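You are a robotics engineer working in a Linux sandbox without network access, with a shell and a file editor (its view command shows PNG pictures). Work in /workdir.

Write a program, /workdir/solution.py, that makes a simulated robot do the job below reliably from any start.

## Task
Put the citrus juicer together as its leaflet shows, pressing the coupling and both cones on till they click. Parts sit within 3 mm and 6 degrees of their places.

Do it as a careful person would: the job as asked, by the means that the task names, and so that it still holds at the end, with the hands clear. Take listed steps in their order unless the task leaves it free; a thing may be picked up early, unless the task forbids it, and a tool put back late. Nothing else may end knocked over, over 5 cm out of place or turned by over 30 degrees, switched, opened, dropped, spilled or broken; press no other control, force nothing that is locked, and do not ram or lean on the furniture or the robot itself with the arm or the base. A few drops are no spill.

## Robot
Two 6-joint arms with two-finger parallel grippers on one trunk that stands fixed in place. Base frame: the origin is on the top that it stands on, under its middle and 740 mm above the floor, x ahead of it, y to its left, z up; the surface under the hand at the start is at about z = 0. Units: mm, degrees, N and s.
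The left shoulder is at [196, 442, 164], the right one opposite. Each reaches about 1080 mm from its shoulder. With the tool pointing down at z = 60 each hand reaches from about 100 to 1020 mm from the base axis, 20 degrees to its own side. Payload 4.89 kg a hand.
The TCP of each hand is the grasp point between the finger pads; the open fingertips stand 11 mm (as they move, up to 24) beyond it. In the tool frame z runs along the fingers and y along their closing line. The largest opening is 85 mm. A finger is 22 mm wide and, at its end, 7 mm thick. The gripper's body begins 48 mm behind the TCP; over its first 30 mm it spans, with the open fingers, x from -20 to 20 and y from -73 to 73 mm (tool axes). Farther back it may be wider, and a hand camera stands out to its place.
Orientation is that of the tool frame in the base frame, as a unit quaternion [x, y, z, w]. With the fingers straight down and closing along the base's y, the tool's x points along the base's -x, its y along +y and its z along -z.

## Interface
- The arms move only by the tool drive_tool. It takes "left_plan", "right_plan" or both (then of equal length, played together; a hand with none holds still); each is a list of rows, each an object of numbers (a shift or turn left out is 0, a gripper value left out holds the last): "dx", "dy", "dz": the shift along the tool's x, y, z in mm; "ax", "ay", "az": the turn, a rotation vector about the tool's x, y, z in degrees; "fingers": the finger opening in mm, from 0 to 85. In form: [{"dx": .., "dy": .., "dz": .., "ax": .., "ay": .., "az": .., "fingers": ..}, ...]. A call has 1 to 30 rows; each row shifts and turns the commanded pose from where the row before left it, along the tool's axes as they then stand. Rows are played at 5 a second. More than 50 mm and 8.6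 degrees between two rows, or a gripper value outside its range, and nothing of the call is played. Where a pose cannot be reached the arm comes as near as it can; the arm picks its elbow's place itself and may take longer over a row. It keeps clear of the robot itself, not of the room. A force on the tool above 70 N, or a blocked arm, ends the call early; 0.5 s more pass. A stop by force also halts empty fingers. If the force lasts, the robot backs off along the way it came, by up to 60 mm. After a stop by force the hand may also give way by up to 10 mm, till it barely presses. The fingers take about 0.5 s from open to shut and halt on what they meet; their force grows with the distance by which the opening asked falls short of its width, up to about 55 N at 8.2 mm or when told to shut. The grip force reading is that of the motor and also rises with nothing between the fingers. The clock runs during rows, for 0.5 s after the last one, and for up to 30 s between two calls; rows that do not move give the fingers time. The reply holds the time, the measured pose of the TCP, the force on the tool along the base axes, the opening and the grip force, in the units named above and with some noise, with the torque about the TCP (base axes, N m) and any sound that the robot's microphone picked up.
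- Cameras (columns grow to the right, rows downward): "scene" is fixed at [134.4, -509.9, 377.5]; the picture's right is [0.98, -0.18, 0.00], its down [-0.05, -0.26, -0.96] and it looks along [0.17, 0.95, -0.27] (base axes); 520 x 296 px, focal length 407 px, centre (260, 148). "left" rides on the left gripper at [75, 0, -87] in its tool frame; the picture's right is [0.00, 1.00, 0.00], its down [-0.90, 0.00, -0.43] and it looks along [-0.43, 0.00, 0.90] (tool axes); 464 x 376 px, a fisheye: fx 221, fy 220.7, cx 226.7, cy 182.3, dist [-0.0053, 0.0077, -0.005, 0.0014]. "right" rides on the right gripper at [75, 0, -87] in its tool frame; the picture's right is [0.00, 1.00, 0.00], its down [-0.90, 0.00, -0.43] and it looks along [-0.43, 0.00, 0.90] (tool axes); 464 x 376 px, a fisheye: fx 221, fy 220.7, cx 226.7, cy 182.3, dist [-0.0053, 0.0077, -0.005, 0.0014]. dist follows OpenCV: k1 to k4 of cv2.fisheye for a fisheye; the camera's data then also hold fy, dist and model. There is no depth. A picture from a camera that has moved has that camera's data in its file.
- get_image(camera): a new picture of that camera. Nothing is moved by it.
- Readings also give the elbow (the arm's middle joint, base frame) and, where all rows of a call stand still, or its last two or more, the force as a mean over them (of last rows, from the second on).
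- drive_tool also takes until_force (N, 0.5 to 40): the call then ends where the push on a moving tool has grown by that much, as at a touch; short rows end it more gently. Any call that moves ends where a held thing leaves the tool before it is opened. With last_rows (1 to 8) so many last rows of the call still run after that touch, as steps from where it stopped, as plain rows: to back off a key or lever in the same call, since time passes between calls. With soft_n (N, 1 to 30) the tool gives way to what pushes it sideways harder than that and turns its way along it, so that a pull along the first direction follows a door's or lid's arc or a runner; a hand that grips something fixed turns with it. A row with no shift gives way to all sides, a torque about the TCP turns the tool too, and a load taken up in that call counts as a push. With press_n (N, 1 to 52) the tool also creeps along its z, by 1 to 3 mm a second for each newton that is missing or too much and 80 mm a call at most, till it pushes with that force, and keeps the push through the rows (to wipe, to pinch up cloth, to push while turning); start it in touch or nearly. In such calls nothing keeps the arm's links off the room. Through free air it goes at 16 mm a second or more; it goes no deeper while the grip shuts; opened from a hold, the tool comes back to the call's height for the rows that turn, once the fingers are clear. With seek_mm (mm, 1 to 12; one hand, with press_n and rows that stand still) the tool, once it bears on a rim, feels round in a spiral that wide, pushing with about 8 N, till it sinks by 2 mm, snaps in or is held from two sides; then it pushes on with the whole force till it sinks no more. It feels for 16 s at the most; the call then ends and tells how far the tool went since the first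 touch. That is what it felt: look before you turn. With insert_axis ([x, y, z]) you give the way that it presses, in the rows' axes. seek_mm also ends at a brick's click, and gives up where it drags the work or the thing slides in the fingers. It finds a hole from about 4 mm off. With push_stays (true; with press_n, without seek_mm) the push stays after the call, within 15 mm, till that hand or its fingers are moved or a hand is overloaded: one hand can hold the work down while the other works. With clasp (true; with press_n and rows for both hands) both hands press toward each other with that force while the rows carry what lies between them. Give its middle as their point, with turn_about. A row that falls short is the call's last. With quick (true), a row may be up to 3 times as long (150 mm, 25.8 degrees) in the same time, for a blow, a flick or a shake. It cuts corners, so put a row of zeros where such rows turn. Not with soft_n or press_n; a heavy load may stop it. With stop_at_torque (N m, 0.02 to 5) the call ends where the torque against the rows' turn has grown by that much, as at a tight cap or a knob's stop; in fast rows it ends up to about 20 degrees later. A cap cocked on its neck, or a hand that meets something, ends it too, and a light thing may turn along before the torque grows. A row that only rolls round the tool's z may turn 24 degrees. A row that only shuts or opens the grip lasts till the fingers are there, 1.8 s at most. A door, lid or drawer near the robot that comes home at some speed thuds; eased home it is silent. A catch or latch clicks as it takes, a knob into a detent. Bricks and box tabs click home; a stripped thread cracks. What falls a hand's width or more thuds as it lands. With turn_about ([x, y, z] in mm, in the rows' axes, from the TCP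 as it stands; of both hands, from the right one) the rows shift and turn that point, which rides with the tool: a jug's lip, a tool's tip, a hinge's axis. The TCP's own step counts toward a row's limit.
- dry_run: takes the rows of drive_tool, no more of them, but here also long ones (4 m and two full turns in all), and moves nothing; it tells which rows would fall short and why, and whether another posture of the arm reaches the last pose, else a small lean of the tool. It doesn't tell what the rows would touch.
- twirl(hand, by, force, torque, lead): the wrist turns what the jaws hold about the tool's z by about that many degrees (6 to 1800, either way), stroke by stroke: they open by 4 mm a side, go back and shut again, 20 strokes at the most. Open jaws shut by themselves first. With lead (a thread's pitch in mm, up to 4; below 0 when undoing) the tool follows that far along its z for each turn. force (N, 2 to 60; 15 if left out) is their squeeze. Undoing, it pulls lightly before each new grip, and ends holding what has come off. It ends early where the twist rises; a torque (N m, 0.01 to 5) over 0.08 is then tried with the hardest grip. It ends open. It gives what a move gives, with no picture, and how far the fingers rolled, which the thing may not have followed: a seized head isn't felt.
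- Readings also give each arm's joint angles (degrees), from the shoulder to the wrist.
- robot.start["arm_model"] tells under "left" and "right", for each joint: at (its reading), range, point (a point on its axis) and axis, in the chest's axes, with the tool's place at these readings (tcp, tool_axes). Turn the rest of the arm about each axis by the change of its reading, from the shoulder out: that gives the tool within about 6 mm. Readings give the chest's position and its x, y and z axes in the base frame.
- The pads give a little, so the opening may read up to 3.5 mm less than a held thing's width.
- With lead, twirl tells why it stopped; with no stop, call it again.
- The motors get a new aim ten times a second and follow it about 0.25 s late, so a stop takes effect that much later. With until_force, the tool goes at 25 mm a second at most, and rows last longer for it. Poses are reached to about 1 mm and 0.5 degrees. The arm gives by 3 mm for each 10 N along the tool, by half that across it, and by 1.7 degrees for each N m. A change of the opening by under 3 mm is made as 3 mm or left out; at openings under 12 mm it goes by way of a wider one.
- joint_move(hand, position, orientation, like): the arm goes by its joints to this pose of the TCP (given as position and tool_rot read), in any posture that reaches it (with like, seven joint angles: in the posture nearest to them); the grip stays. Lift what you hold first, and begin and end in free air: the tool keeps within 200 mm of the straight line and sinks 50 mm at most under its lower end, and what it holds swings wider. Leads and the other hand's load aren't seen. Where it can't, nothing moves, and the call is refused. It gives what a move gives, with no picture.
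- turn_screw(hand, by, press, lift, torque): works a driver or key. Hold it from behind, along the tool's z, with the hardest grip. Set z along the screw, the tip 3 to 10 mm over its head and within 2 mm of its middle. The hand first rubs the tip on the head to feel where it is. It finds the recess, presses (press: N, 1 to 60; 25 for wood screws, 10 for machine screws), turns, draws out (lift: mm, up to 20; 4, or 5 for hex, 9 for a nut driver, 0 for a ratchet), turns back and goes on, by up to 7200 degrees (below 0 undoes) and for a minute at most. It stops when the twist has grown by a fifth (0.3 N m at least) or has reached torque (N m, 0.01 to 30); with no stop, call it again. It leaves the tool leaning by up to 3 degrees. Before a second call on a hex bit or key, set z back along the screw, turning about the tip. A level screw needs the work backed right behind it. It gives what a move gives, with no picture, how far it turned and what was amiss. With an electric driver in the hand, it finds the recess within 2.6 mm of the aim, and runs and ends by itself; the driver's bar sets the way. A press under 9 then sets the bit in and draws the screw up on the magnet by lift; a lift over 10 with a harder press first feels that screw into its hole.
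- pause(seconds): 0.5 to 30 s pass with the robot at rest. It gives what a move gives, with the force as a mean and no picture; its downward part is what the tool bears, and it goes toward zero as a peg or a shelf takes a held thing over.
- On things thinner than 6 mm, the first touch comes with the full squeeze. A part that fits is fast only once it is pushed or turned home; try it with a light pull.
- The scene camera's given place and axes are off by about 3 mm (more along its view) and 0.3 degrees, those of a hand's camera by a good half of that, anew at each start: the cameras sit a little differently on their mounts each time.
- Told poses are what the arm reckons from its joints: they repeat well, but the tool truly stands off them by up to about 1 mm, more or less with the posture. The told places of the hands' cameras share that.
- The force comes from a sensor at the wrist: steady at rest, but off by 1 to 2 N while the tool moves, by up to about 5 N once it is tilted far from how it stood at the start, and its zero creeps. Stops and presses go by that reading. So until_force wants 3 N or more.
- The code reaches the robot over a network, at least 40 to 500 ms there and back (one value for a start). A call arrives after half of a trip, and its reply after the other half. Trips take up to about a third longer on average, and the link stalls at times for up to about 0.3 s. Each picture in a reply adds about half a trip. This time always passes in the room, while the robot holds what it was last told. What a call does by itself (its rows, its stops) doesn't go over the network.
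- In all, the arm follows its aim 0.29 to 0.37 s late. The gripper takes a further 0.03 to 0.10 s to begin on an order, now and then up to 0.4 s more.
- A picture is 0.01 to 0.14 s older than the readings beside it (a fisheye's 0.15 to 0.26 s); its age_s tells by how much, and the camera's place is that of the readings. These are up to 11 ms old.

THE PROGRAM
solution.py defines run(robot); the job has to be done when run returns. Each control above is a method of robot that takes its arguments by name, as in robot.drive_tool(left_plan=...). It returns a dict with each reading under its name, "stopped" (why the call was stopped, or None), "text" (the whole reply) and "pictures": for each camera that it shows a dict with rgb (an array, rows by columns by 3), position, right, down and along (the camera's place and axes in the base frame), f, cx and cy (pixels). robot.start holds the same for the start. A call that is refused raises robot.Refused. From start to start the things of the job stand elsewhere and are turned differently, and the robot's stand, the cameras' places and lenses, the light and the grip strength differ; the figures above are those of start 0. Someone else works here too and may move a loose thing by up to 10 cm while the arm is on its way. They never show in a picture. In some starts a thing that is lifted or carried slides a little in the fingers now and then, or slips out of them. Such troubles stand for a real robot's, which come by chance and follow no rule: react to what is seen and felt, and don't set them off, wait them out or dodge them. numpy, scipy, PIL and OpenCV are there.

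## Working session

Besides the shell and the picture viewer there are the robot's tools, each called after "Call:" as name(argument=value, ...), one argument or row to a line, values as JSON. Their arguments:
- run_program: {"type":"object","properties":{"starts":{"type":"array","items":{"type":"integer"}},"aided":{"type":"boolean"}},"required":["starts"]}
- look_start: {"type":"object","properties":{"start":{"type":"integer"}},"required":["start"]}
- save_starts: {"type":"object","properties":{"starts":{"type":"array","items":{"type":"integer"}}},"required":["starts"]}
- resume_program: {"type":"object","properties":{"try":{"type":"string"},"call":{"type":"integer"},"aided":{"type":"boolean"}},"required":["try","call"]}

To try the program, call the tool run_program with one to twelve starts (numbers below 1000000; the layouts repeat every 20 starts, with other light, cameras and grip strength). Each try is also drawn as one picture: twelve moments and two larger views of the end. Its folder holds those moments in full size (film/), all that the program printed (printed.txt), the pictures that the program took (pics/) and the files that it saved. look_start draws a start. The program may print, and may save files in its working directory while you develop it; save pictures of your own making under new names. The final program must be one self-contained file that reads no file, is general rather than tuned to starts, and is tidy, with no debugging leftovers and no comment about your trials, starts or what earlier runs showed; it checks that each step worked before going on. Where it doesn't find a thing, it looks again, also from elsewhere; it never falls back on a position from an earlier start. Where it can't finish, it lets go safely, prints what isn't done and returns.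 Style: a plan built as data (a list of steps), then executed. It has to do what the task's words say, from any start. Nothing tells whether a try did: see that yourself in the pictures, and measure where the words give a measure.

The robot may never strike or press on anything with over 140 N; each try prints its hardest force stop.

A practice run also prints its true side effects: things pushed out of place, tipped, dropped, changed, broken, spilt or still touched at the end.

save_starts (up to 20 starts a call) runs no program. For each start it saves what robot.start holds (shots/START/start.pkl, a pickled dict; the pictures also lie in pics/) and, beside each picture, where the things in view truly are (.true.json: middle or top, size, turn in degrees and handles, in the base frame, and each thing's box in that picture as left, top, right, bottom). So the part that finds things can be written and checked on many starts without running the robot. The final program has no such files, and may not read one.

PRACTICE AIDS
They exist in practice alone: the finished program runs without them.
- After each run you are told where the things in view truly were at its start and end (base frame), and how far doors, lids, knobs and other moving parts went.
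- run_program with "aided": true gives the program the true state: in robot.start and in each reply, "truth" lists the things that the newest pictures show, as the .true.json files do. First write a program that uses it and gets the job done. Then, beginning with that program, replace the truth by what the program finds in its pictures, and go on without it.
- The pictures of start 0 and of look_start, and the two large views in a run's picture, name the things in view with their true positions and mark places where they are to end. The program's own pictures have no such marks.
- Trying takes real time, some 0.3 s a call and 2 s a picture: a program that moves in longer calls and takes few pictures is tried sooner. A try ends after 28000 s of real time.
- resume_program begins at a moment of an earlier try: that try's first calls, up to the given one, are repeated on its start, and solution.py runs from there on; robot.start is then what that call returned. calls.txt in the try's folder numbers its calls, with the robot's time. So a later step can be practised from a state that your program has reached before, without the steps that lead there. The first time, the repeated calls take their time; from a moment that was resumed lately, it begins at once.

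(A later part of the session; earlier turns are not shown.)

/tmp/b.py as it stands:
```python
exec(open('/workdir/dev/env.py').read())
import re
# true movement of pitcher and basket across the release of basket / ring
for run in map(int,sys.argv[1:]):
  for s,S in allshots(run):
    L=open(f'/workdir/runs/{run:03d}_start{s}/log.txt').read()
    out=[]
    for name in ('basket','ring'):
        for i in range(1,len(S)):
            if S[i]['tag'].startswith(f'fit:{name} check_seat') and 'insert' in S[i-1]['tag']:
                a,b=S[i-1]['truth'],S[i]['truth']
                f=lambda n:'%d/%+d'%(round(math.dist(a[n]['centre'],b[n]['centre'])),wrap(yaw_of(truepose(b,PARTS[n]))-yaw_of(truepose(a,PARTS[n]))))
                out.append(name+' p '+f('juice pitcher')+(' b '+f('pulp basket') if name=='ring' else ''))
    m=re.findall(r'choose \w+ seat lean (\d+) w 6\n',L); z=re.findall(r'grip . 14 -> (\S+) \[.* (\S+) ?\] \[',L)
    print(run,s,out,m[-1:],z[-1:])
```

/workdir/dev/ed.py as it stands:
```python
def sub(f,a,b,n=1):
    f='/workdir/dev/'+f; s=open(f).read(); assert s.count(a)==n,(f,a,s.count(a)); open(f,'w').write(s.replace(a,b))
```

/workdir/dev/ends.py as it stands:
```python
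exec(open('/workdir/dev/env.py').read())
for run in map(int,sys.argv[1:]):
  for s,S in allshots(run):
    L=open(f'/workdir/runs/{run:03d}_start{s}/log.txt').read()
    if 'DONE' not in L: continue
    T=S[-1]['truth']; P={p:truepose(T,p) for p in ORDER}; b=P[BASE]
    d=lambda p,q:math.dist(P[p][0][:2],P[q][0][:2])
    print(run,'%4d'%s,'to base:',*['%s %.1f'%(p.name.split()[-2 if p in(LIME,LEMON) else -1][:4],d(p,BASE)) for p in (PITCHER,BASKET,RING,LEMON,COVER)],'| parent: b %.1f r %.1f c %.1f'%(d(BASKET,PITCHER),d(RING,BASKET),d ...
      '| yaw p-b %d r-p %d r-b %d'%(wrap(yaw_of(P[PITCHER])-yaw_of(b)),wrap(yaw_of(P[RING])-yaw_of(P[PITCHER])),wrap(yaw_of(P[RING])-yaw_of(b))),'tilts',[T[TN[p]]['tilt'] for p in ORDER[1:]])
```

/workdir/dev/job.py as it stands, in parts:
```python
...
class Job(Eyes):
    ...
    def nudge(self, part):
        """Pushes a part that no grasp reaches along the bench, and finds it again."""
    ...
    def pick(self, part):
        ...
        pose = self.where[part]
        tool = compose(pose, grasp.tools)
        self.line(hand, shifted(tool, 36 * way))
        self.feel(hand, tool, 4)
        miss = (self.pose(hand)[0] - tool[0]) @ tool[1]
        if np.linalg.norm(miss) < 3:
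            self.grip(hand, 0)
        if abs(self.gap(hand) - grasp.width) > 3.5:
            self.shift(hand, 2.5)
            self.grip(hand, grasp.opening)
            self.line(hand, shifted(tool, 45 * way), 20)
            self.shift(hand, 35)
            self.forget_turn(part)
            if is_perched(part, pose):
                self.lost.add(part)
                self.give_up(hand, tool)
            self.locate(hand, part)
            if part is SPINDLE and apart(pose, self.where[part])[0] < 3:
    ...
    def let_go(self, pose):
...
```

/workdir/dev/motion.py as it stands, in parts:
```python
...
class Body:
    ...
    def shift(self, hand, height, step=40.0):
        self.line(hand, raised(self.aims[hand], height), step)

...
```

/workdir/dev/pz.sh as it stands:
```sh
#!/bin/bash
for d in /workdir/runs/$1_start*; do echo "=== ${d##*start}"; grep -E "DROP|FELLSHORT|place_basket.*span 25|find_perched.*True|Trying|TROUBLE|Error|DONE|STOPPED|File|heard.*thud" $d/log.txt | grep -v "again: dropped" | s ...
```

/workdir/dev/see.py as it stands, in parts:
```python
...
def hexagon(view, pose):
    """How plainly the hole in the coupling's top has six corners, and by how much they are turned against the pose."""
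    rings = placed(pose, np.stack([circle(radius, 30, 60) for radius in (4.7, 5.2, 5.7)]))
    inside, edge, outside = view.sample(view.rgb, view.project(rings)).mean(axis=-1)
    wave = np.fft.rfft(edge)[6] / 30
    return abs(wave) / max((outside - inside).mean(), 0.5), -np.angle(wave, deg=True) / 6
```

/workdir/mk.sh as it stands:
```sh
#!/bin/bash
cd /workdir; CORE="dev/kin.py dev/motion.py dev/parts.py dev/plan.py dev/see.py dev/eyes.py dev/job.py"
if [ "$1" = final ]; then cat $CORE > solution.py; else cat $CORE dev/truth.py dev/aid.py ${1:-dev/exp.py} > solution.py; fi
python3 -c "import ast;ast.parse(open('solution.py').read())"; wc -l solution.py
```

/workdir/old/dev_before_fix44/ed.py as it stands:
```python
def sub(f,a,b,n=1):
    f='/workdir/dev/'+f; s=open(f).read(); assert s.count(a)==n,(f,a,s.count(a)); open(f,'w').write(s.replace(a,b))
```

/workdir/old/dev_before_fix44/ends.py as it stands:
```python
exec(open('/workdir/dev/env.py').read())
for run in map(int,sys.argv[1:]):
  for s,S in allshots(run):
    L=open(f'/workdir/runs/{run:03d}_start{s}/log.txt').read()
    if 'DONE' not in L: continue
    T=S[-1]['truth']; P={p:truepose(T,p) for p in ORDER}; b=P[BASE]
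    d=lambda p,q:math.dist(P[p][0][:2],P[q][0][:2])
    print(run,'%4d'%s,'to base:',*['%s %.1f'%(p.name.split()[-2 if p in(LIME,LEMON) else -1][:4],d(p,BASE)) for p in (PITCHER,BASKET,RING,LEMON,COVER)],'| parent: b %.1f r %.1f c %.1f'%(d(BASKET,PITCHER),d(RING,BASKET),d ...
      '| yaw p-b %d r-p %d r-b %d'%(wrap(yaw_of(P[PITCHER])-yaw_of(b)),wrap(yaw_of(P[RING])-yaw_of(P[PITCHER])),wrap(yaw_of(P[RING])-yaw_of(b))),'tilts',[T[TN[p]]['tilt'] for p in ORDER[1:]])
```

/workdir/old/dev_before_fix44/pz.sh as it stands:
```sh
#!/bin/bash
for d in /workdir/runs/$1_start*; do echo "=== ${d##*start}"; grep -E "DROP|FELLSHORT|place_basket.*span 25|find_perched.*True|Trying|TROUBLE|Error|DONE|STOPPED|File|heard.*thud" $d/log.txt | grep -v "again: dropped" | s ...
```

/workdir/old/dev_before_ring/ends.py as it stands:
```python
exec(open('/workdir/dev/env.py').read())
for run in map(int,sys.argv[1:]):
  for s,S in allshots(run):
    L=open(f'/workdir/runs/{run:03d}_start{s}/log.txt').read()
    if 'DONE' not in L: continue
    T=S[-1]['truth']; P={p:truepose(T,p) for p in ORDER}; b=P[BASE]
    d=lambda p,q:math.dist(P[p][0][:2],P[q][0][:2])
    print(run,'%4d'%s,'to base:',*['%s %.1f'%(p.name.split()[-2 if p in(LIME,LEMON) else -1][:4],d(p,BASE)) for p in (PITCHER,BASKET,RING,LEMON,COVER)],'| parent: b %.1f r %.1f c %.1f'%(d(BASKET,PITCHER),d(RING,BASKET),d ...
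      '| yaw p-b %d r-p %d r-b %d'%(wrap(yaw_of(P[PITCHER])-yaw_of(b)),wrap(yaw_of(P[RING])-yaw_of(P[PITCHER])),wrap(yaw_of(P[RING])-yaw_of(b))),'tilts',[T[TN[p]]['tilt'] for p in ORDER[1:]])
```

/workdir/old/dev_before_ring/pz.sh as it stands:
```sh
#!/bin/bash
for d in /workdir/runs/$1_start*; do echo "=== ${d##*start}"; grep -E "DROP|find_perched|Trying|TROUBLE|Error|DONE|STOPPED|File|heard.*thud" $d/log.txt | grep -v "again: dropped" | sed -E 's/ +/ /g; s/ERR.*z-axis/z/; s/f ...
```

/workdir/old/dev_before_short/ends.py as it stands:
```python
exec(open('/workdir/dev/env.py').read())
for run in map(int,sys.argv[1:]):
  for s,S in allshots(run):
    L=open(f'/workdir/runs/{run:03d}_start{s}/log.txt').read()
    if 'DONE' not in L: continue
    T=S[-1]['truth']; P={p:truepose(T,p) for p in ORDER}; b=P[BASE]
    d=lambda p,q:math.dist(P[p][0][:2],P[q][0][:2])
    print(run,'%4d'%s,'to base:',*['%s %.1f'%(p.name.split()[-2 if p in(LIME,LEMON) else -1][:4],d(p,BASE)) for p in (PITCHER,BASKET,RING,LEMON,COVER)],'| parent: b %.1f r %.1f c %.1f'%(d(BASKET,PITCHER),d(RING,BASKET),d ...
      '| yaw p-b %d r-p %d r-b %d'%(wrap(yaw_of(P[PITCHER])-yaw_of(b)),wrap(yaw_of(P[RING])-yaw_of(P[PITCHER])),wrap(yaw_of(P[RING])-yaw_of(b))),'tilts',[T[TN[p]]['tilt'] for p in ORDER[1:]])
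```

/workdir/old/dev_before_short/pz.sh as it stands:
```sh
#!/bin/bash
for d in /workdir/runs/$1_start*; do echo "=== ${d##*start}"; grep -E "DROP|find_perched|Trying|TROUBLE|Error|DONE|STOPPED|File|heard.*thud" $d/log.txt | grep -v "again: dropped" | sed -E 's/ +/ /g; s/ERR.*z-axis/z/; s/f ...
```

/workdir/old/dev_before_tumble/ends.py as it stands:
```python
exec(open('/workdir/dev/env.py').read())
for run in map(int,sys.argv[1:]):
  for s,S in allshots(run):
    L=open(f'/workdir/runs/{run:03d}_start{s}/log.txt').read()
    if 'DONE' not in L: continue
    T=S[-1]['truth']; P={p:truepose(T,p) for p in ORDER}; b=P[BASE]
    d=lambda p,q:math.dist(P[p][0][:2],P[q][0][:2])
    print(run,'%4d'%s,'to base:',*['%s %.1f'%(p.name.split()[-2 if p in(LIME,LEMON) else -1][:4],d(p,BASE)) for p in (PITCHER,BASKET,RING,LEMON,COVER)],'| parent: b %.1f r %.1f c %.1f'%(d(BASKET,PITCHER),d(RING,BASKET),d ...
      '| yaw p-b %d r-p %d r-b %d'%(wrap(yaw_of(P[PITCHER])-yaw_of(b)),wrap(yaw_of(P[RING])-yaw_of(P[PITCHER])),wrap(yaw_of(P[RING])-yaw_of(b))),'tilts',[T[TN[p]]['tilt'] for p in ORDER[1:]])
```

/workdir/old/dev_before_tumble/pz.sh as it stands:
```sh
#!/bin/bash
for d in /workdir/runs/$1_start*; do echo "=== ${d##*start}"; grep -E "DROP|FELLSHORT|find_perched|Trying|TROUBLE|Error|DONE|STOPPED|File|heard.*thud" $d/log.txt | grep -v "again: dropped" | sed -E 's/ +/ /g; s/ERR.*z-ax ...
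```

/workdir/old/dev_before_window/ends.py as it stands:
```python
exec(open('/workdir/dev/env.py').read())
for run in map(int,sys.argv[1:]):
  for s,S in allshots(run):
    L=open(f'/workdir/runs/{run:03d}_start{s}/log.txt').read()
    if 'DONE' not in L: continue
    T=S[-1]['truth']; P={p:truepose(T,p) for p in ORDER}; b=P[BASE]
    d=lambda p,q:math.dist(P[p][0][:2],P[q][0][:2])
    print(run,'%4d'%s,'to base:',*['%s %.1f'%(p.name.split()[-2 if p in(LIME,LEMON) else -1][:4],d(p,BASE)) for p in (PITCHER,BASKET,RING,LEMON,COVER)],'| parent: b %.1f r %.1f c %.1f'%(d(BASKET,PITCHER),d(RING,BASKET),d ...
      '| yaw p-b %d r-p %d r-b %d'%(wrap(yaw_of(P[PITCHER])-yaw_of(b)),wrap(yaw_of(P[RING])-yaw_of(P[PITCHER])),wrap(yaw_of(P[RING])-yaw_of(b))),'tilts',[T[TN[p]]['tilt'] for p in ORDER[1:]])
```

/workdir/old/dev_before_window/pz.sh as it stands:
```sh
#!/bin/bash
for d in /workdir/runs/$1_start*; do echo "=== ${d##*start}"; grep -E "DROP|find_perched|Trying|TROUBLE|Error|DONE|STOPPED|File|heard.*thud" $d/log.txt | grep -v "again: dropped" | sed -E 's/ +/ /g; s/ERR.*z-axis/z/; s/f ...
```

```bash
cd /workdir; dev/pz.sh 049 22 | grep -v "didn't get through" | cut -c1-120; python3 dev/lg.py 49 374 70 200 . | grep -v "track\|grip" | cut -c1-130 | awk '!/ \. \[/ || ++n%4==0' | head -30; sed -i 's/for run in (40,46,48)/for run in map(int,sys.argv[1:])/; s/z=re.findall/z=re.findall/' /tmp/b.py; python3 /tmp/b.py 49
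```

```text
=== 372
 63 DROP flipped belief
! the coupling didn't click.
 459 heard thud
 459 STOPPED stopped in row 13 (left hand): the held thing left the tool; the commanded pose is now the measured one
 698 DROP nudged lime wanted [14. 53.] got [29. 32.] tilt 115
 748 DROP nudged lime wanted [-48. 28.] got [-46. -4.] tilt 115
 782 heard thud
 782 STOPPED stopped in row 2 (left hand): the held thing left the tool; the commanded pose is now the measured one
1104 DROP nudged lemon wanted [-14. 53.] got [-14. 37.] tilt 124
1156 DROP nudged lemon wanted [-14. -53.] got [ 21. -38.] tilt 124
DONE
=== 374
 52 DROP flipped belief
! the coupling didn't click.
 187 heard thud
 187 STOPPED stopped in row 19 (left hand): the held thing left the tool; the commanded pose is now the measured one
! the spindle slipped out of the fingers.
 322 heard thud
 536 STOPPED stopped in row 5 (left hand): the held thing left the tool; the commanded pose is now the measured one
 587 STOPPED stopped in row 3 (left hand): the held thing left the tool; the commanded pose is now the measured one
DONE
=== 376
 65 DROP flipped belief
 94 STOPPED stopped in row 4 (right hand): the held thing left the tool; the commanded pose is now the measured one
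 534 DROP nudged lime wanted [28. 48.] got [42. 19.] tilt 115
 590 DROP nudged lime wanted [ 50. -87.] got [ -6. -65.] tilt 115
 611 STOPPED stopped in row 3 (right hand): the held thing left the tool; the commanded pose is now the measured one
 740 heard thud
 740 STOPPED stopped in row 13 (left hand): the held thing left the tool; the commanded pose is now the measured one
DONE
=== 377
 62 DROP flipped belief
! the coupling didn't click.
 675 DROP nudged lemon wanted [ 48. -28.] got [ 35. -58.] tilt 124
 726 DROP nudged lemon wanted [-48. -27.] got [-46. 9.] tilt 135
DONE
===== 374
77 insert coupling
95 sink short 0.1
95 push
98 . [396.7 473.6 87.4] [-2. -1. 7.4] 22.0
101 . [396.5 473.5 87.4] [-2.2 -1.4 16.8] 22.0
104 . [396.6 473.5 86.7] [-0.4 2. 25. ] 22.0
108 . [396.5 473.5 86.4] [-2.8 -2.3 35.3] 22.0
111 . [396.5 473.3 86.1] [-0.9 -0.1 44.4] 22.0
117 press_home coupling
126 push
127 . [405. 480.2 117.7] [-1.7 -0.1 4.9] 8.0
131 . [404.9 480.1 117.6] [-1.9 -1.5 14.2] 8.0
134 . [404.8 480. 117.5] [-2.7 -3.7 22.3] 8.0
138 . [404.6 479.8 117.4] [-1.4 -2. 30.8] 8.0
141 . [404.5 479.9 117.5] [-0.3 -0.7 39.3] 8.0
144 . [404.4 479.8 117.4] [-0.7 -1.7 46.2] 8.0
148 . [404.3 479.7 117.3] [-2.7 -2.3 54.9] 8.0
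152 Trying again: the coupling didn't click.
153 pick coupling
159 read_coupling [0.73, 0.46, 0.33] F at [409.7 483.8 77. ] yaw -141
162 read_coupling [0.73, 0.46, 0.33] T at [409.7 483.8 77. ] yaw -114
162 choose left stage [217. 638. 11.] lean 30 w 22
187 set_down coupling
187 heard thud
187 STOPPED stopped in row 19 (left hand): the held thing left the tool
187 Trying again: the left arm didn't get through.
193 put_back coupling
197 retrieve coupling
197 search coupling
49 372 ['basket p 0/+0', 'ring p 0/+0 b 0/+0'] ['0'] [('14.0', '150.9')]
49 374 ['basket p 0/+0', 'ring p 0/+0 b 1/+0'] ['0'] [('14.0', '150.6')]
49 376 ['basket p 0/+0', 'ring p 0/+0 b 0/+0'] ['0'] [('13.9', '150.7')]
49 377 ['basket p 0/+0', 'ring p 0/+0 b 0/+0'] ['0'] [('13.9', '150.9')]
```

```bash
cd /workdir && python3 - <<'E'
exec(open('/workdir/dev/ed.py').read())
sub('job.py','''            self.shift(hand, 2.5)
        self.let_go((seat''','''            self.shift(hand, 2.5 - min(short, 0))
        self.let_go((seat''')
E
cp -r dev old/dev_after_049; ./mk.sh
```

```text
2120 solution.py
```

Call:
run_program(
  starts=[389,390,391,392,393,394,395,396,397,398,409,410],
  aided=true,
)

```text
start 389: the program ran to its end; ended at 726 s after 477 calls; force stops 0; side effects: none; picture: runs/050_start389/film.png
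truly, at the start (base frame, mm): juicer motor base middle [355.0, 537.0, 37.0], turned 37.0 degrees; drive spindle middle [304.0, 688.0, 31.0], turned -105.0 degrees; juice pitcher middle [124.0, 799.0, 30.0], turned 176.0 degrees; pulp basket middle [418.0, 356.0, 13.0], turned -91.0 degrees; pulp control ring middle [410.0, 214.0, 12.0], turned 8.0 degrees; dust cover middle [416.0, 923.0, 32.0], turned -156.0 degrees; drive coupling middle [216.0, 364.0, 11.0], turned -118.0 degrees; lime cone middle [227.0, 443.0, 17.0], turned -28.0 degrees; lemon cone middle [207.0, 618.0, 23.0], turned -160.0 degrees; glass vase middle [441.0, -55.0, 50.0], turned -90.0 degrees; glass vase middle [361.0, -55.0, 50.0], turned -90.0 degrees; glass vase middle [494.0, -130.0, 50.0], turned -90.0 degrees; stand post middle [276.0, 3.0, 51.0], turned -90.0 degrees; brass thumb nut middle [326.0, 75.0, 8.0], turned -90.0 degrees; stand post middle [276.0, -53.0, 51.0], turned -90.0 degrees; brass thumb nut middle [271.0, 75.0, 8.0], turned -90.0 degrees
truly, at the end (base frame, mm): juicer motor base middle [355.0, 537.0, 37.0], turned 37.0 degrees; juice pitcher middle [363.0, 543.0, 92.0], turned 40.0 degrees; pulp basket middle [356.0, 538.0, 119.0], turned -91.0 degrees; pulp control ring middle [356.0, 538.0, 121.0], turned 38.0 degrees; dust cover middle [356.0, 537.0, 157.0], turned -156.0 degrees; lemon cone middle [356.0, 537.0, 142.0], turned -163.0 degrees; spindle holder middle [304.0, 688.0, 9.0], turned -105.0 degrees; citrus juicer leaflet middle [638.0, 543.0, 133.0], turned -90.0 degrees

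start 390: the program ran to its end; ended at 722 s after 497 calls; force stops 0; side effects: none; picture: runs/050_start390/film.png
truly, at the start (base frame, mm): juicer motor base middle [395.0, 120.0, 37.0], turned 77.0 degrees; juice pitcher middle [432.0, 272.0, 30.0], turned -1.0 degrees; pulp basket middle [435.0, -71.0, 13.0], turned 89.0 degrees; pulp control ring middle [451.0, -234.0, 12.0], turned 105.0 degrees; dust cover middle [461.0, 427.0, 32.0], turned 179.0 degrees; drive coupling middle [238.0, -104.0, 11.0], turned 171.0 degrees; lime cone middle [506.0, 80.0, 17.0], turned 95.0 degrees; lemon cone middle [275.0, 49.0, 23.0], turned 97.0 degrees; citrus juicer leaflet middle [640.0, 100.0, 133.0], turned -90.0 degrees; glass vase middle [441.0, -555.0, 50.0], turned -90.0 degrees; brass thumb nut middle [326.0, -425.0, 8.0], turned -90.0 degrees
truly, at the end (base frame, mm): juicer motor base middle [395.0, 120.0, 37.0], turned 77.0 degrees; juice pitcher middle [398.0, 129.0, 92.0], turned 78.0 degrees; pulp basket middle [396.0, 120.0, 119.0], turned 89.0 degrees; pulp control ring middle [396.0, 120.0, 121.0], turned 76.0 degrees; dust cover middle [397.0, 119.0, 157.0], turned 179.0 degrees; lemon cone middle [395.0, 120.0, 142.0], turned 70.0 degrees; citrus juicer leaflet middle [640.0, 100.0, 133.0], turned -90.0 degrees; spindle holder middle [242.0, 199.0, 9.0], turned -91.0 degrees

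start 391: the program ran to its end; ended at 707 s after 494 calls; force stops 0; side effects: none; picture: runs/050_start391/film.png
truly, at the start (base frame, mm): juicer motor base middle [206.0, 319.0, 37.0], turned 163.0 degrees; drive spindle middle [177.0, 478.0, 31.0], turned -72.0 degrees; juice pitcher middle [378.0, 569.0, 30.0], turned -2.0 degrees; pulp basket middle [388.0, 187.0, 13.0], turned 103.0 degrees; pulp control ring middle [99.0, 160.0, 12.0], turned 177.0 degrees; dust cover middle [172.0, 703.0, 32.0], turned -117.0 degrees; drive coupling middle [264.0, 198.0, 11.0], turned 158.0 degrees; lime cone middle [437.0, 402.0, 17.0], turned -149.0 degrees; lemon cone middle [345.0, 443.0, 23.0], turned -62.0 degrees; spindle holder middle [177.0, 478.0, 9.0], turned -72.0 degrees; citrus juicer leaflet middle [590.0, 400.0, 133.0], turned -90.0 degrees; brass thumb nut middle [276.0, -125.0, 8.0], turned -90.0 degrees
truly, at the end (base frame, mm): juicer motor base middle [206.0, 319.0, 37.0], turned 163.0 degrees; drive spindle middle [207.0, 320.0, 103.0], turned -100.0 degrees; juice pitcher middle [198.0, 322.0, 92.0], turned 165.0 degrees; pulp basket middle [207.0, 321.0, 119.0], turned 103.0 degrees; pulp control ring middle [206.0, 321.0, 121.0], turned 165.0 degrees; dust cover middle [206.0, 320.0, 157.0], turned -117.0 degrees; lime cone middle [207.0, 321.0, 133.0], turned -149.0 degrees; lemon cone middle [207.0, 321.0, 142.0], turned -32.0 degrees; spindle holder middle [177.0, 478.0, 9.0], turned -72.0 degrees; citrus juicer leaflet middle [590.0, 400.0, 133.0], turned -90.0 degrees

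start 392: the program ran to its end; ended at 588 s after 406 calls; force stops 0; side effects: none; picture: runs/050_start392/film.png
truly, at the start (base frame, mm): juicer motor base middle [344.0, 52.0, 37.0], turned -55.0 degrees; drive spindle middle [316.0, 193.0, 31.0], turned -106.0 degrees; juice pitcher middle [456.0, 275.0, 30.0], turned 0.0 degrees; pulp basket middle [561.0, -189.0, 13.0], turned -87.0 degrees; pulp control ring middle [267.0, -250.0, 12.0], turned 81.0 degrees; dust cover middle [264.0, 388.0, 32.0], turned -62.0 degrees; drive coupling middle [280.0, 268.0, 11.0], turned 10.0 degrees; lime cone middle [493.0, 41.0, 17.0], turned 92.0 degrees; lemon cone middle [224.0, 191.0, 23.0], turned -112.0 degrees; citrus juicer leaflet middle [644.0, 112.0, 133.0], turned -91.0 degrees; spindle holder middle [316.0, 193.0, 9.0], turned -106.0 degrees
truly, at the end (base frame, mm): juicer motor base middle [344.0, 52.0, 37.0], turned -55.0 degrees; drive spindle middle [344.0, 53.0, 103.0], turned -110.0 degrees; juice pitcher middle [349.0, 44.0, 92.0], turned -53.0 degrees; pulp basket middle [343.0, 52.0, 119.0], turned -87.0 degrees; pulp control ring middle [344.0, 52.0, 121.0], turned -54.0 degrees; dust cover middle [342.0, 53.0, 157.0], turned -62.0 degrees; drive coupling middle [344.0, 52.0, 77.0], turned -169.0 degrees; lime cone middle [344.0, 53.0, 133.0], turned 93.0 degrees; lemon cone middle [344.0, 53.0, 142.0], turned -111.0 degrees; spindle holder middle [316.0, 193.0, 9.0], turned -106.0 degrees; citrus juicer leaflet middle [644.0, 112.0, 133.0], turned -91.0 degrees

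start 393: the program ran to its end; ended at 548 s after 412 calls; force stops 0; side effects: none; picture: runs/050_start393/film.png
truly, at the start (base frame, mm): juicer motor base middle [410.0, 100.0, 37.0], turned 78.0 degrees; drive spindle middle [263.0, 168.0, 31.0], turned -77.0 degrees; juice pitcher middle [409.0, 310.0, 30.0], turned 8.0 degrees; pulp basket middle [452.0, -113.0, 13.0], turned -87.0 degrees; pulp control ring middle [233.0, -225.0, 12.0], turned 55.0 degrees; dust cover middle [581.0, 425.0, 32.0], turned 174.0 degrees; drive coupling middle [298.0, -27.0, 11.0], turned 138.0 degrees; lime cone middle [227.0, -58.0, 17.0], turned 89.0 degrees; lemon cone middle [214.0, 58.0, 23.0], turned 63.0 degrees; citrus juicer leaflet middle [640.0, 100.0, 133.0], turned -90.0 degrees; spindle holder middle [263.0, 168.0, 9.0], turned -77.0 degrees
truly, at the end (base frame, mm): juicer motor base middle [410.0, 100.0, 37.0], turned 78.0 degrees; juice pitcher middle [412.0, 109.0, 92.0], turned 79.0 degrees; pulp basket middle [409.0, 100.0, 119.0], turned -87.0 degrees; pulp control ring middle [409.0, 100.0, 121.0], turned 77.0 degrees; dust cover middle [408.0, 100.0, 157.0], turned 174.0 degrees; lemon cone middle [410.0, 100.0, 142.0], turned 32.0 degrees; citrus juicer leaflet middle [640.0, 100.0, 133.0], turned -90.0 degrees; spindle holder middle [263.0, 168.0, 9.0], turned -77.0 degrees

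start 394: the program ran to its end; ended at 531 s after 354 calls; force stops 0; side effects: none; picture: runs/050_start394/film.png
truly, at the start (base frame, mm): juicer motor base middle [410.0, 485.0, 37.0], turned 53.0 degrees; drive spindle middle [277.0, 487.0, 31.0], turned -91.0 degrees; juice pitcher middle [408.0, 679.0, 30.0], turned 11.0 degrees; pulp basket middle [432.0, 277.0, 13.0], turned -176.0 degrees; pulp control ring middle [245.0, 201.0, 12.0], turned -53.0 degrees; dust cover middle [415.0, 837.0, 32.0], turned 77.0 degrees; drive coupling middle [412.0, 156.0, 11.0], turned -141.0 degrees; lime cone middle [259.0, 311.0, 17.0], turned 21.0 degrees; lemon cone middle [289.0, 827.0, 23.0], turned 133.0 degrees; glass vase middle [441.0, -155.0, 50.0], turned -90.0 degrees; brass thumb nut middle [326.0, -25.0, 8.0], turned -90.0 degrees; glass vase middle [361.0, -155.0, 50.0], turned -90.0 degrees; brass thumb nut middle [271.0, -25.0, 8.0], turned -90.0 degrees; glass vase middle [494.0, -230.0, 50.0], turned -90.0 degrees; stand post middle [276.0, -97.0, 51.0], turned -90.0 degrees; stand post middle [276.0, -153.0, 51.0], turned -90.0 degrees
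truly, at the end (base frame, mm): juicer motor base middle [410.0, 485.0, 37.0], turned 53.0 degrees; juice pitcher middle [416.0, 492.0, 92.0], turned 52.0 degrees; pulp basket middle [410.0, 485.0, 119.0], turned -175.0 degrees; pulp control ring middle [410.0, 485.0, 121.0], turned 52.0 degrees; dust cover middle [410.0, 484.0, 157.0], turned 77.0 degrees; lemon cone middle [411.0, 485.0, 142.0], turned 135.0 degrees; spindle holder middle [277.0, 487.0, 9.0], turned -91.0 degrees; citrus juicer leaflet middle [646.0, 494.0, 133.0], turned -92.0 degrees

start 395: the program ran to its end; ended at 880 s after 544 calls; force stops 0; side effects: none; picture: runs/050_start395/film.png
truly, at the start (base frame, mm): juicer motor base middle [354.0, 190.0, 37.0], turned -95.0 degrees; drive spindle middle [310.0, 314.0, 31.0], turned -92.0 degrees; juice pitcher middle [416.0, 432.0, 30.0], turned 96.0 degrees; pulp basket middle [383.0, -45.0, 13.0], turned 175.0 degrees; pulp control ring middle [145.0, 44.0, 12.0], turned 25.0 degrees; dust cover middle [223.0, 527.0, 32.0], turned -22.0 degrees; drive coupling middle [257.0, 187.0, 11.0], turned 63.0 degrees; lime cone middle [485.0, 84.0, 17.0], turned 73.0 degrees; lemon cone middle [480.0, 286.0, 23.0], turned -59.0 degrees; citrus juicer leaflet middle [643.0, 174.0, 133.0], turned -91.0 degrees; spindle holder middle [310.0, 314.0, 9.0], turned -92.0 degrees
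truly, at the end (base frame, mm): juicer motor base middle [354.0, 190.0, 37.0], turned -95.0 degrees; juice pitcher middle [354.0, 180.0, 92.0], turned -96.0 degrees; pulp basket middle [355.0, 190.0, 119.0], turned 172.0 degrees; pulp control ring middle [355.0, 190.0, 121.0], turned -94.0 degrees; dust cover middle [354.0, 189.0, 157.0], turned -23.0 degrees; lemon cone middle [354.0, 190.0, 142.0], turned -102.0 degrees; spindle holder middle [310.0, 314.0, 9.0], turned -92.0 degrees; citrus juicer leaflet middle [643.0, 174.0, 133.0], turned -91.0 degrees

start 396: the program ran to its end; ended at 738 s after 498 calls; force stops 0; side effects: none; picture: runs/050_start396/film.png
truly, at the start (base frame, mm): juicer motor base middle [402.0, 395.0, 37.0], turned 64.0 degrees; drive spindle middle [259.0, 546.0, 31.0], turned -83.0 degrees; juice pitcher middle [435.0, 566.0, 30.0], turned -10.0 degrees; pulp basket middle [441.0, 194.0, 13.0], turned -89.0 degrees; pulp control ring middle [272.0, 116.0, 12.0], turned -82.0 degrees; dust cover middle [334.0, 759.0, 32.0], turned -105.0 degrees; drive coupling middle [259.0, 327.0, 11.0], turned -89.0 degrees; lime cone middle [152.0, 289.0, 17.0], turned -48.0 degrees; lemon cone middle [208.0, 414.0, 23.0], turned -17.0 degrees; spindle holder middle [259.0, 546.0, 9.0], turned -83.0 degrees; brass thumb nut middle [326.0, -125.0, 8.0], turned -90.0 degrees; citrus juicer leaflet middle [642.0, 390.0, 133.0], turned -90.0 degrees; brass thumb nut middle [271.0, -125.0, 8.0], turned -90.0 degrees
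truly, at the end (base frame, mm): juicer motor base middle [402.0, 395.0, 37.0], turned 64.0 degrees; juice pitcher middle [407.0, 404.0, 92.0], turned 67.0 degrees; pulp basket middle [402.0, 396.0, 119.0], turned -88.0 degrees; pulp control ring middle [402.0, 396.0, 121.0], turned 66.0 degrees; dust cover middle [402.0, 396.0, 157.0], turned -105.0 degrees; lemon cone middle [402.0, 395.0, 142.0], turned -77.0 degrees; citrus juicer leaflet middle [642.0, 390.0, 133.0], turned -90.0 degrees; spindle holder middle [259.0, 546.0, 9.0], turned -83.0 degrees

start 397: the program ran to its end; ended at 670 s after 479 calls; force stops 0; side effects: none; picture: runs/050_start397/film.png
truly, at the start (base frame, mm): juicer motor base middle [408.0, 391.0, 37.0], turned 45.0 degrees; drive spindle middle [274.0, 549.0, 31.0], turned -87.0 degrees; juice pitcher middle [438.0, 620.0, 30.0], turned 5.0 degrees; pulp basket middle [449.0, 212.0, 13.0], turned -75.0 degrees; pulp control ring middle [265.0, 116.0, 12.0], turned -163.0 degrees; dust cover middle [136.0, 600.0, 32.0], turned 14.0 degrees; drive coupling middle [174.0, 366.0, 11.0], turned -150.0 degrees; lime cone middle [198.0, 243.0, 17.0], turned -19.0 degrees; lemon cone middle [276.0, 366.0, 23.0], turned 88.0 degrees; spindle holder middle [274.0, 549.0, 9.0], turned -87.0 degrees; brass thumb nut middle [326.0, -125.0, 8.0], turned -90.0 degrees; brass thumb nut middle [271.0, -125.0, 8.0], turned -90.0 degrees; stand post middle [276.0, -197.0, 51.0], turned -90.0 degrees; glass vase middle [361.0, -255.0, 50.0], turned -90.0 degrees; glass vase middle [441.0, -255.0, 50.0], turned -90.0 degrees; stand post middle [276.0, -253.0, 51.0], turned -90.0 degrees
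truly, at the end (base frame, mm): juicer motor base middle [445.0, 481.0, 37.0], turned 44.0 degrees; juice pitcher middle [451.0, 489.0, 92.0], turned 45.0 degrees; pulp basket middle [445.0, 482.0, 119.0], turned -72.0 degrees; pulp control ring middle [446.0, 482.0, 121.0], turned 46.0 degrees; dust cover middle [445.0, 482.0, 157.0], turned 13.0 degrees; lemon cone middle [445.0, 482.0, 142.0], turned 133.0 degrees; citrus juicer leaflet middle [640.0, 400.0, 133.0], turned -90.0 degrees; spindle holder middle [274.0, 549.0, 9.0], turned -87.0 degrees

start 398: the program ran to its end; ended at 726 s after 493 calls; force stops 0; side effects: none; picture: runs/050_start398/film.png
truly, at the start (base frame, mm): juicer motor base middle [162.0, 151.0, 37.0], turned -25.0 degrees; drive spindle middle [332.0, 275.0, 31.0], turned -115.0 degrees; juice pitcher middle [406.0, 153.0, 30.0], turned -5.0 degrees; pulp basket middle [438.0, -63.0, 13.0], turned -167.0 degrees; pulp control ring middle [284.0, -114.0, 12.0], turned -114.0 degrees; dust cover middle [481.0, 385.0, 32.0], turned 178.0 degrees; drive coupling middle [162.0, 3.0, 11.0], turned -3.0 degrees; lime cone middle [263.0, 10.0, 17.0], turned -82.0 degrees; lemon cone middle [206.0, 299.0, 23.0], turned -174.0 degrees; citrus juicer leaflet middle [635.0, 74.0, 133.0], turned -88.0 degrees; spindle holder middle [332.0, 275.0, 9.0], turned -115.0 degrees
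truly, at the end (base frame, mm): juicer motor base middle [162.0, 151.0, 37.0], turned -25.0 degrees; drive spindle middle [162.0, 152.0, 103.0], turned -108.0 degrees; juice pitcher middle [171.0, 147.0, 92.0], turned -26.0 degrees; pulp basket middle [162.0, 152.0, 119.0], turned -167.0 degrees; pulp control ring middle [162.0, 151.0, 121.0], turned -25.0 degrees; dust cover middle [162.0, 151.0, 157.0], turned -173.0 degrees; drive coupling middle [162.0, 151.0, 77.0], turned -108.0 degrees; lime cone middle [162.0, 152.0, 133.0], turned -83.0 degrees; lemon cone middle [162.0, 152.0, 142.0], turned 171.0 degrees; spindle holder middle [332.0, 275.0, 9.0], turned -115.0 degrees

start 409: the program ran to its end; ended at 724 s after 475 calls; force stops 0; side effects: none; picture: runs/050_start409/film.png
truly, at the start (base frame, mm): juicer motor base middle [355.0, 537.0, 37.0], turned 37.0 degrees; drive spindle middle [304.0, 688.0, 31.0], turned -105.0 degrees; juice pitcher middle [124.0, 799.0, 30.0], turned 176.0 degrees; pulp basket middle [418.0, 356.0, 13.0], turned -91.0 degrees; pulp control ring middle [410.0, 214.0, 12.0], turned 8.0 degrees; dust cover middle [416.0, 923.0, 32.0], turned -156.0 degrees; drive coupling middle [216.0, 364.0, 11.0], turned -118.0 degrees; lime cone middle [227.0, 443.0, 17.0], turned -28.0 degrees; lemon cone middle [207.0, 618.0, 23.0], turned -160.0 degrees; glass vase middle [441.0, -55.0, 50.0], turned -90.0 degrees; glass vase middle [361.0, -55.0, 50.0], turned -90.0 degrees; glass vase middle [494.0, -130.0, 50.0], turned -90.0 degrees; stand post middle [276.0, 3.0, 51.0], turned -90.0 degrees; brass thumb nut middle [326.0, 75.0, 8.0], turned -90.0 degrees; stand post middle [276.0, -53.0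, 51.0], turned -90.0 degrees; brass thumb nut middle [271.0, 75.0, 8.0], turned -90.0 degrees
truly, at the end (base frame, mm): juicer motor base middle [355.0, 536.0, 37.0], turned 37.0 degrees; juice pitcher middle [362.0, 543.0, 92.0], turned 42.0 degrees; pulp basket middle [354.0, 537.0, 119.0], turned -91.0 degrees; pulp control ring middle [354.0, 537.0, 121.0], turned 40.0 degrees; dust cover middle [355.0, 536.0, 157.0], turned -156.0 degrees; lemon cone middle [355.0, 537.0, 142.0], turned -159.0 degrees; spindle holder middle [304.0, 688.0, 9.0], turned -105.0 degrees; citrus juicer leaflet middle [638.0, 543.0, 133.0], turned -90.0 degrees

start 410: the program ran to its end; ended at 872 s after 601 calls; force stops 0; side effects: none; picture: runs/050_start410/film.png
truly, at the start (base frame, mm): juicer motor base middle [395.0, 120.0, 37.0], turned 77.0 degrees; drive spindle middle [242.0, 199.0, 31.0], turned -91.0 degrees; juice pitcher middle [431.0, 272.0, 30.0], turned -1.0 degrees; pulp basket middle [435.0, -71.0, 13.0], turned 89.0 degrees; pulp control ring middle [451.0, -233.0, 12.0], turned 105.0 degrees; dust cover middle [461.0, 427.0, 32.0], turned 179.0 degrees; drive coupling middle [238.0, -104.0, 11.0], turned 171.0 degrees; lime cone middle [506.0, 80.0, 17.0], turned 95.0 degrees; lemon cone middle [275.0, 49.0, 23.0], turned 97.0 degrees; citrus juicer leaflet middle [640.0, 100.0, 133.0], turned -90.0 degrees; brass thumb nut middle [326.0, -425.0, 8.0], turned -90.0 degrees; spindle holder middle [242.0, 199.0, 9.0], turned -91.0 degrees
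truly, at the end (base frame, mm): juicer motor base middle [395.0, 120.0, 37.0], turned 77.0 degrees; juice pitcher middle [397.0, 130.0, 92.0], turned 77.0 degrees; pulp basket middle [394.0, 121.0, 119.0], turned 91.0 degrees; pulp control ring middle [394.0, 121.0, 121.0], turned 75.0 degrees; dust cover middle [394.0, 121.0, 157.0], turned 179.0 degrees; lemon cone middle [395.0, 121.0, 142.0], turned 97.0 degrees; citrus juicer leaflet middle [640.0, 100.0, 133.0], turned -90.0 degrees; spindle holder middle [242.0, 199.0, 9.0], turned -91.0 degrees
```

```bash
cd /workdir && ls && python3 dev/ends.py 50
```

```text
dev
mk.sh
old
pics
runs
shots
solution.py
start0
tab.py
v
50  389 to base: pitc 0.8 bask 1.4 ring 1.4 lemo 1.0 cove 1.0 | parent: b 1.1 r 0.0 c 1.0 | yaw p-b 3 r-p -2 r-b 1 tilts [0, 1, 0, 0, 0, 0, 1, 0]
50  390 to base: pitc 1.1 bask 1.0 ring 1.0 lemo 0.0 cove 2.2 | parent: b 0.2 r 0.0 c 1.4 | yaw p-b 1 r-p -2 r-b -1 tilts [0, 0, 0, 0, 0, 0, 0, 0]
50  391 to base: pitc 1.2 bask 2.2 ring 2.0 lemo 2.2 cove 1.0 | parent: b 1.4 r 1.0 c 1.4 | yaw p-b 2 r-p 0 r-b 2 tilts [1, 1, 0, 0, 0, 1, 1, 0]
50  392 to base: pitc 0.8 bask 1.0 ring 0.0 lemo 1.0 cove 2.2 | parent: b 0.6 r 1.0 c 1.4 | yaw p-b 2 r-p -1 r-b 1 tilts [0, 0, 0, 0, 0, 0, 0, 0]
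50  393 to base: pitc 0.3 bask 1.0 ring 1.0 lemo 0.0 cove 2.0 | parent: b 1.2 r 0.0 c 1.0 | yaw p-b 1 r-p -2 r-b -1 tilts [0, 0, 0, 0, 0, 0, 0, 0]
50  394 to base: pitc 0.5 bask 0.0 ring 0.0 lemo 1.0 cove 1.0 | parent: b 0.5 r 0.0 c 1.0 | yaw p-b -1 r-p 0 r-b -1 tilts [0, 0, 0, 0, 0, 0, 0, 0]
50  395 to base: pitc 1.2 bask 1.0 ring 1.0 lemo 0.0 cove 1.0 | parent: b 0.7 r 0.0 c 1.4 | yaw p-b -1 r-p 2 r-b 1 tilts [0, 0, 0, 0, 0, 0, 0, 0]
50  396 to base: pitc 1.4 bask 1.0 ring 1.0 lemo 0.0 cove 1.0 | parent: b 1.5 r 0.0 c 0.0 | yaw p-b 3 r-p -1 r-b 2 tilts [0, 0, 0, 0, 0, 0, 0, 0]
50  397 to base: pitc 1.5 bask 1.0 ring 1.4 lemo 1.0 cove 1.0 | parent: b 0.7 r 1.0 c 0.0 | yaw p-b 1 r-p 1 r-b 2 tilts [0, 1, 0, 0, 0, 1, 1, 0]
50  398 to base: pitc 0.6 bask 1.0 ring 0.0 lemo 1.0 cove 0.0 | parent: b 1.0 r 1.0 c 1.0 | yaw p-b -1 r-p 1 r-b 0 tilts [0, 0, 0, 0, 0, 0, 0, 0]
50  409 to base: pitc 0.7 bask 1.4 ring 1.4 lemo 1.0 cove 0.0 | parent: b 1.1 r 0.0 c 1.4 | yaw p-b 5 r-p -2 r-b 3 tilts [0, 0, 0, 0, 0, 0, 0, 0]
50  410 to base: pitc 0.8 bask 1.4 ring 1.4 lemo 1.0 cove 1.4 | parent: b 0.9 r 0.0 c 0.0 | yaw p-b 0 r-p -2 r-b -2 tilts [0, 0, 0, 0, 0, 0, 0, 0]
```

```bash
cd /workdir && cat dev/pz.sh && dev/pz.sh 050 | cut -c1-220 | head -120; wc -l dev/{kin,motion,parts,plan,see,eyes,job}.py
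```

```text
#!/bin/bash
for d in /workdir/runs/$1_start*; do echo "=== ${d##*start}"; grep -E "DROP|FELLSHORT|place_basket.*span 25|find_perched.*True|Trying|TROUBLE|Error|DONE|STOPPED|File|heard.*thud" $d/log.txt | grep -v "again: dropped" | sed -E 's/ +/ /g; s/ERR.*z-axis/z/; s/find_perched/FP/; s/Trying again: /! /; s/pulp (control )?|drive |juice |dust | cone//g' | cut -c1-150 | uniq | awk -v n=${2:-14} 'NR<=n || /TROUBLE|DONE|Error/'; done
=== 389
 460 STOPPED stopped in row 3 (left hand): the held thing left the tool; the commanded pose is now the measured one
! the left arm didn't get through.
DONE
=== 390
 62 STOPPED stopped in row 1 (right hand): the held thing left the tool; the commanded pose is now the measured one
! the right arm didn't get through.
 479 STOPPED stopped in row 4 (right hand): the held thing left the tool; the commanded pose is now the measured one
! the right arm didn't get through.
 536 STOPPED stopped in row 3 (right hand): the held thing left the tool; the commanded pose is now the measured one
! the right arm didn't get through.
DONE
=== 391
! the left arm didn't get through.
DONE
=== 392
DONE
=== 393
DONE
=== 394
DONE
=== 395
 383 STOPPED stopped in row 4 (right hand): the held thing left the tool; the commanded pose is now the measured one
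! the right arm didn't get through.
 447 place_basket True span 25 n 3 tilt 0 at [380. -44. 13.] TRUE [380.0, -44.0, 13.0] 0
 649 STOPPED stopped in row 4 (left hand): the held thing left the tool; the commanded pose is now the measured one
! the left arm didn't get through.
 820 STOPPED stopped in row 4 (left hand): the held thing left the tool; the commanded pose is now the measured one
! the left arm didn't get through.
DONE
=== 396
 86 heard thud
 86 STOPPED stopped in row 7 (right hand): the held thing left the tool; the commanded pose is now the measured one
! the right arm didn't get through.
! the coupling has moved.
DONE
=== 397
DONE
=== 398
 86 STOPPED stopped in row 1 (left hand): the held thing left the tool; the commanded pose is now the measured one
! the left arm didn't get through.
 117 FP coupling True [0.11] 0.76 at [193.1 138.7 73.4] yaw 154 lying z [-0.9 0.44 -0.03] TRUE [193.0, 139.0, 73.0] 90
 656 heard thud
 656 STOPPED stopped in row 6 (right hand): the held thing left the tool; the commanded pose is now the measured one
! the right arm didn't get through.
DONE
=== 409
 335 heard thud
 335 STOPPED stopped in row 4 (left hand): the held thing left the tool; the commanded pose is now the measured one
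! the left arm didn't get through.
 402 place_basket True span 25 n 3 tilt 0 at [426. 418. 13.] TRUE [426.0, 419.0, 13.0] 0
DONE
=== 410
 60 STOPPED stopped in row 11 (right hand): the held thing left the tool; the commanded pose is now the measured one
! the right arm didn't get through.
 190 heard thud
 190 STOPPED stopped in row 9 (right hand): the held thing left the tool; the commanded pose is now the measured one
! the right arm didn't get through.
 598 STOPPED stopped in row 4 (left hand): the held thing left the tool; the commanded pose is now the measured one
! the left arm didn't get through.
DONE
   194 dev/kin.py
   299 dev/motion.py
   203 dev/parts.py
   197 dev/plan.py
   299 dev/see.py
   375 dev/eyes.py
   444 dev/job.py
  2011 total
```

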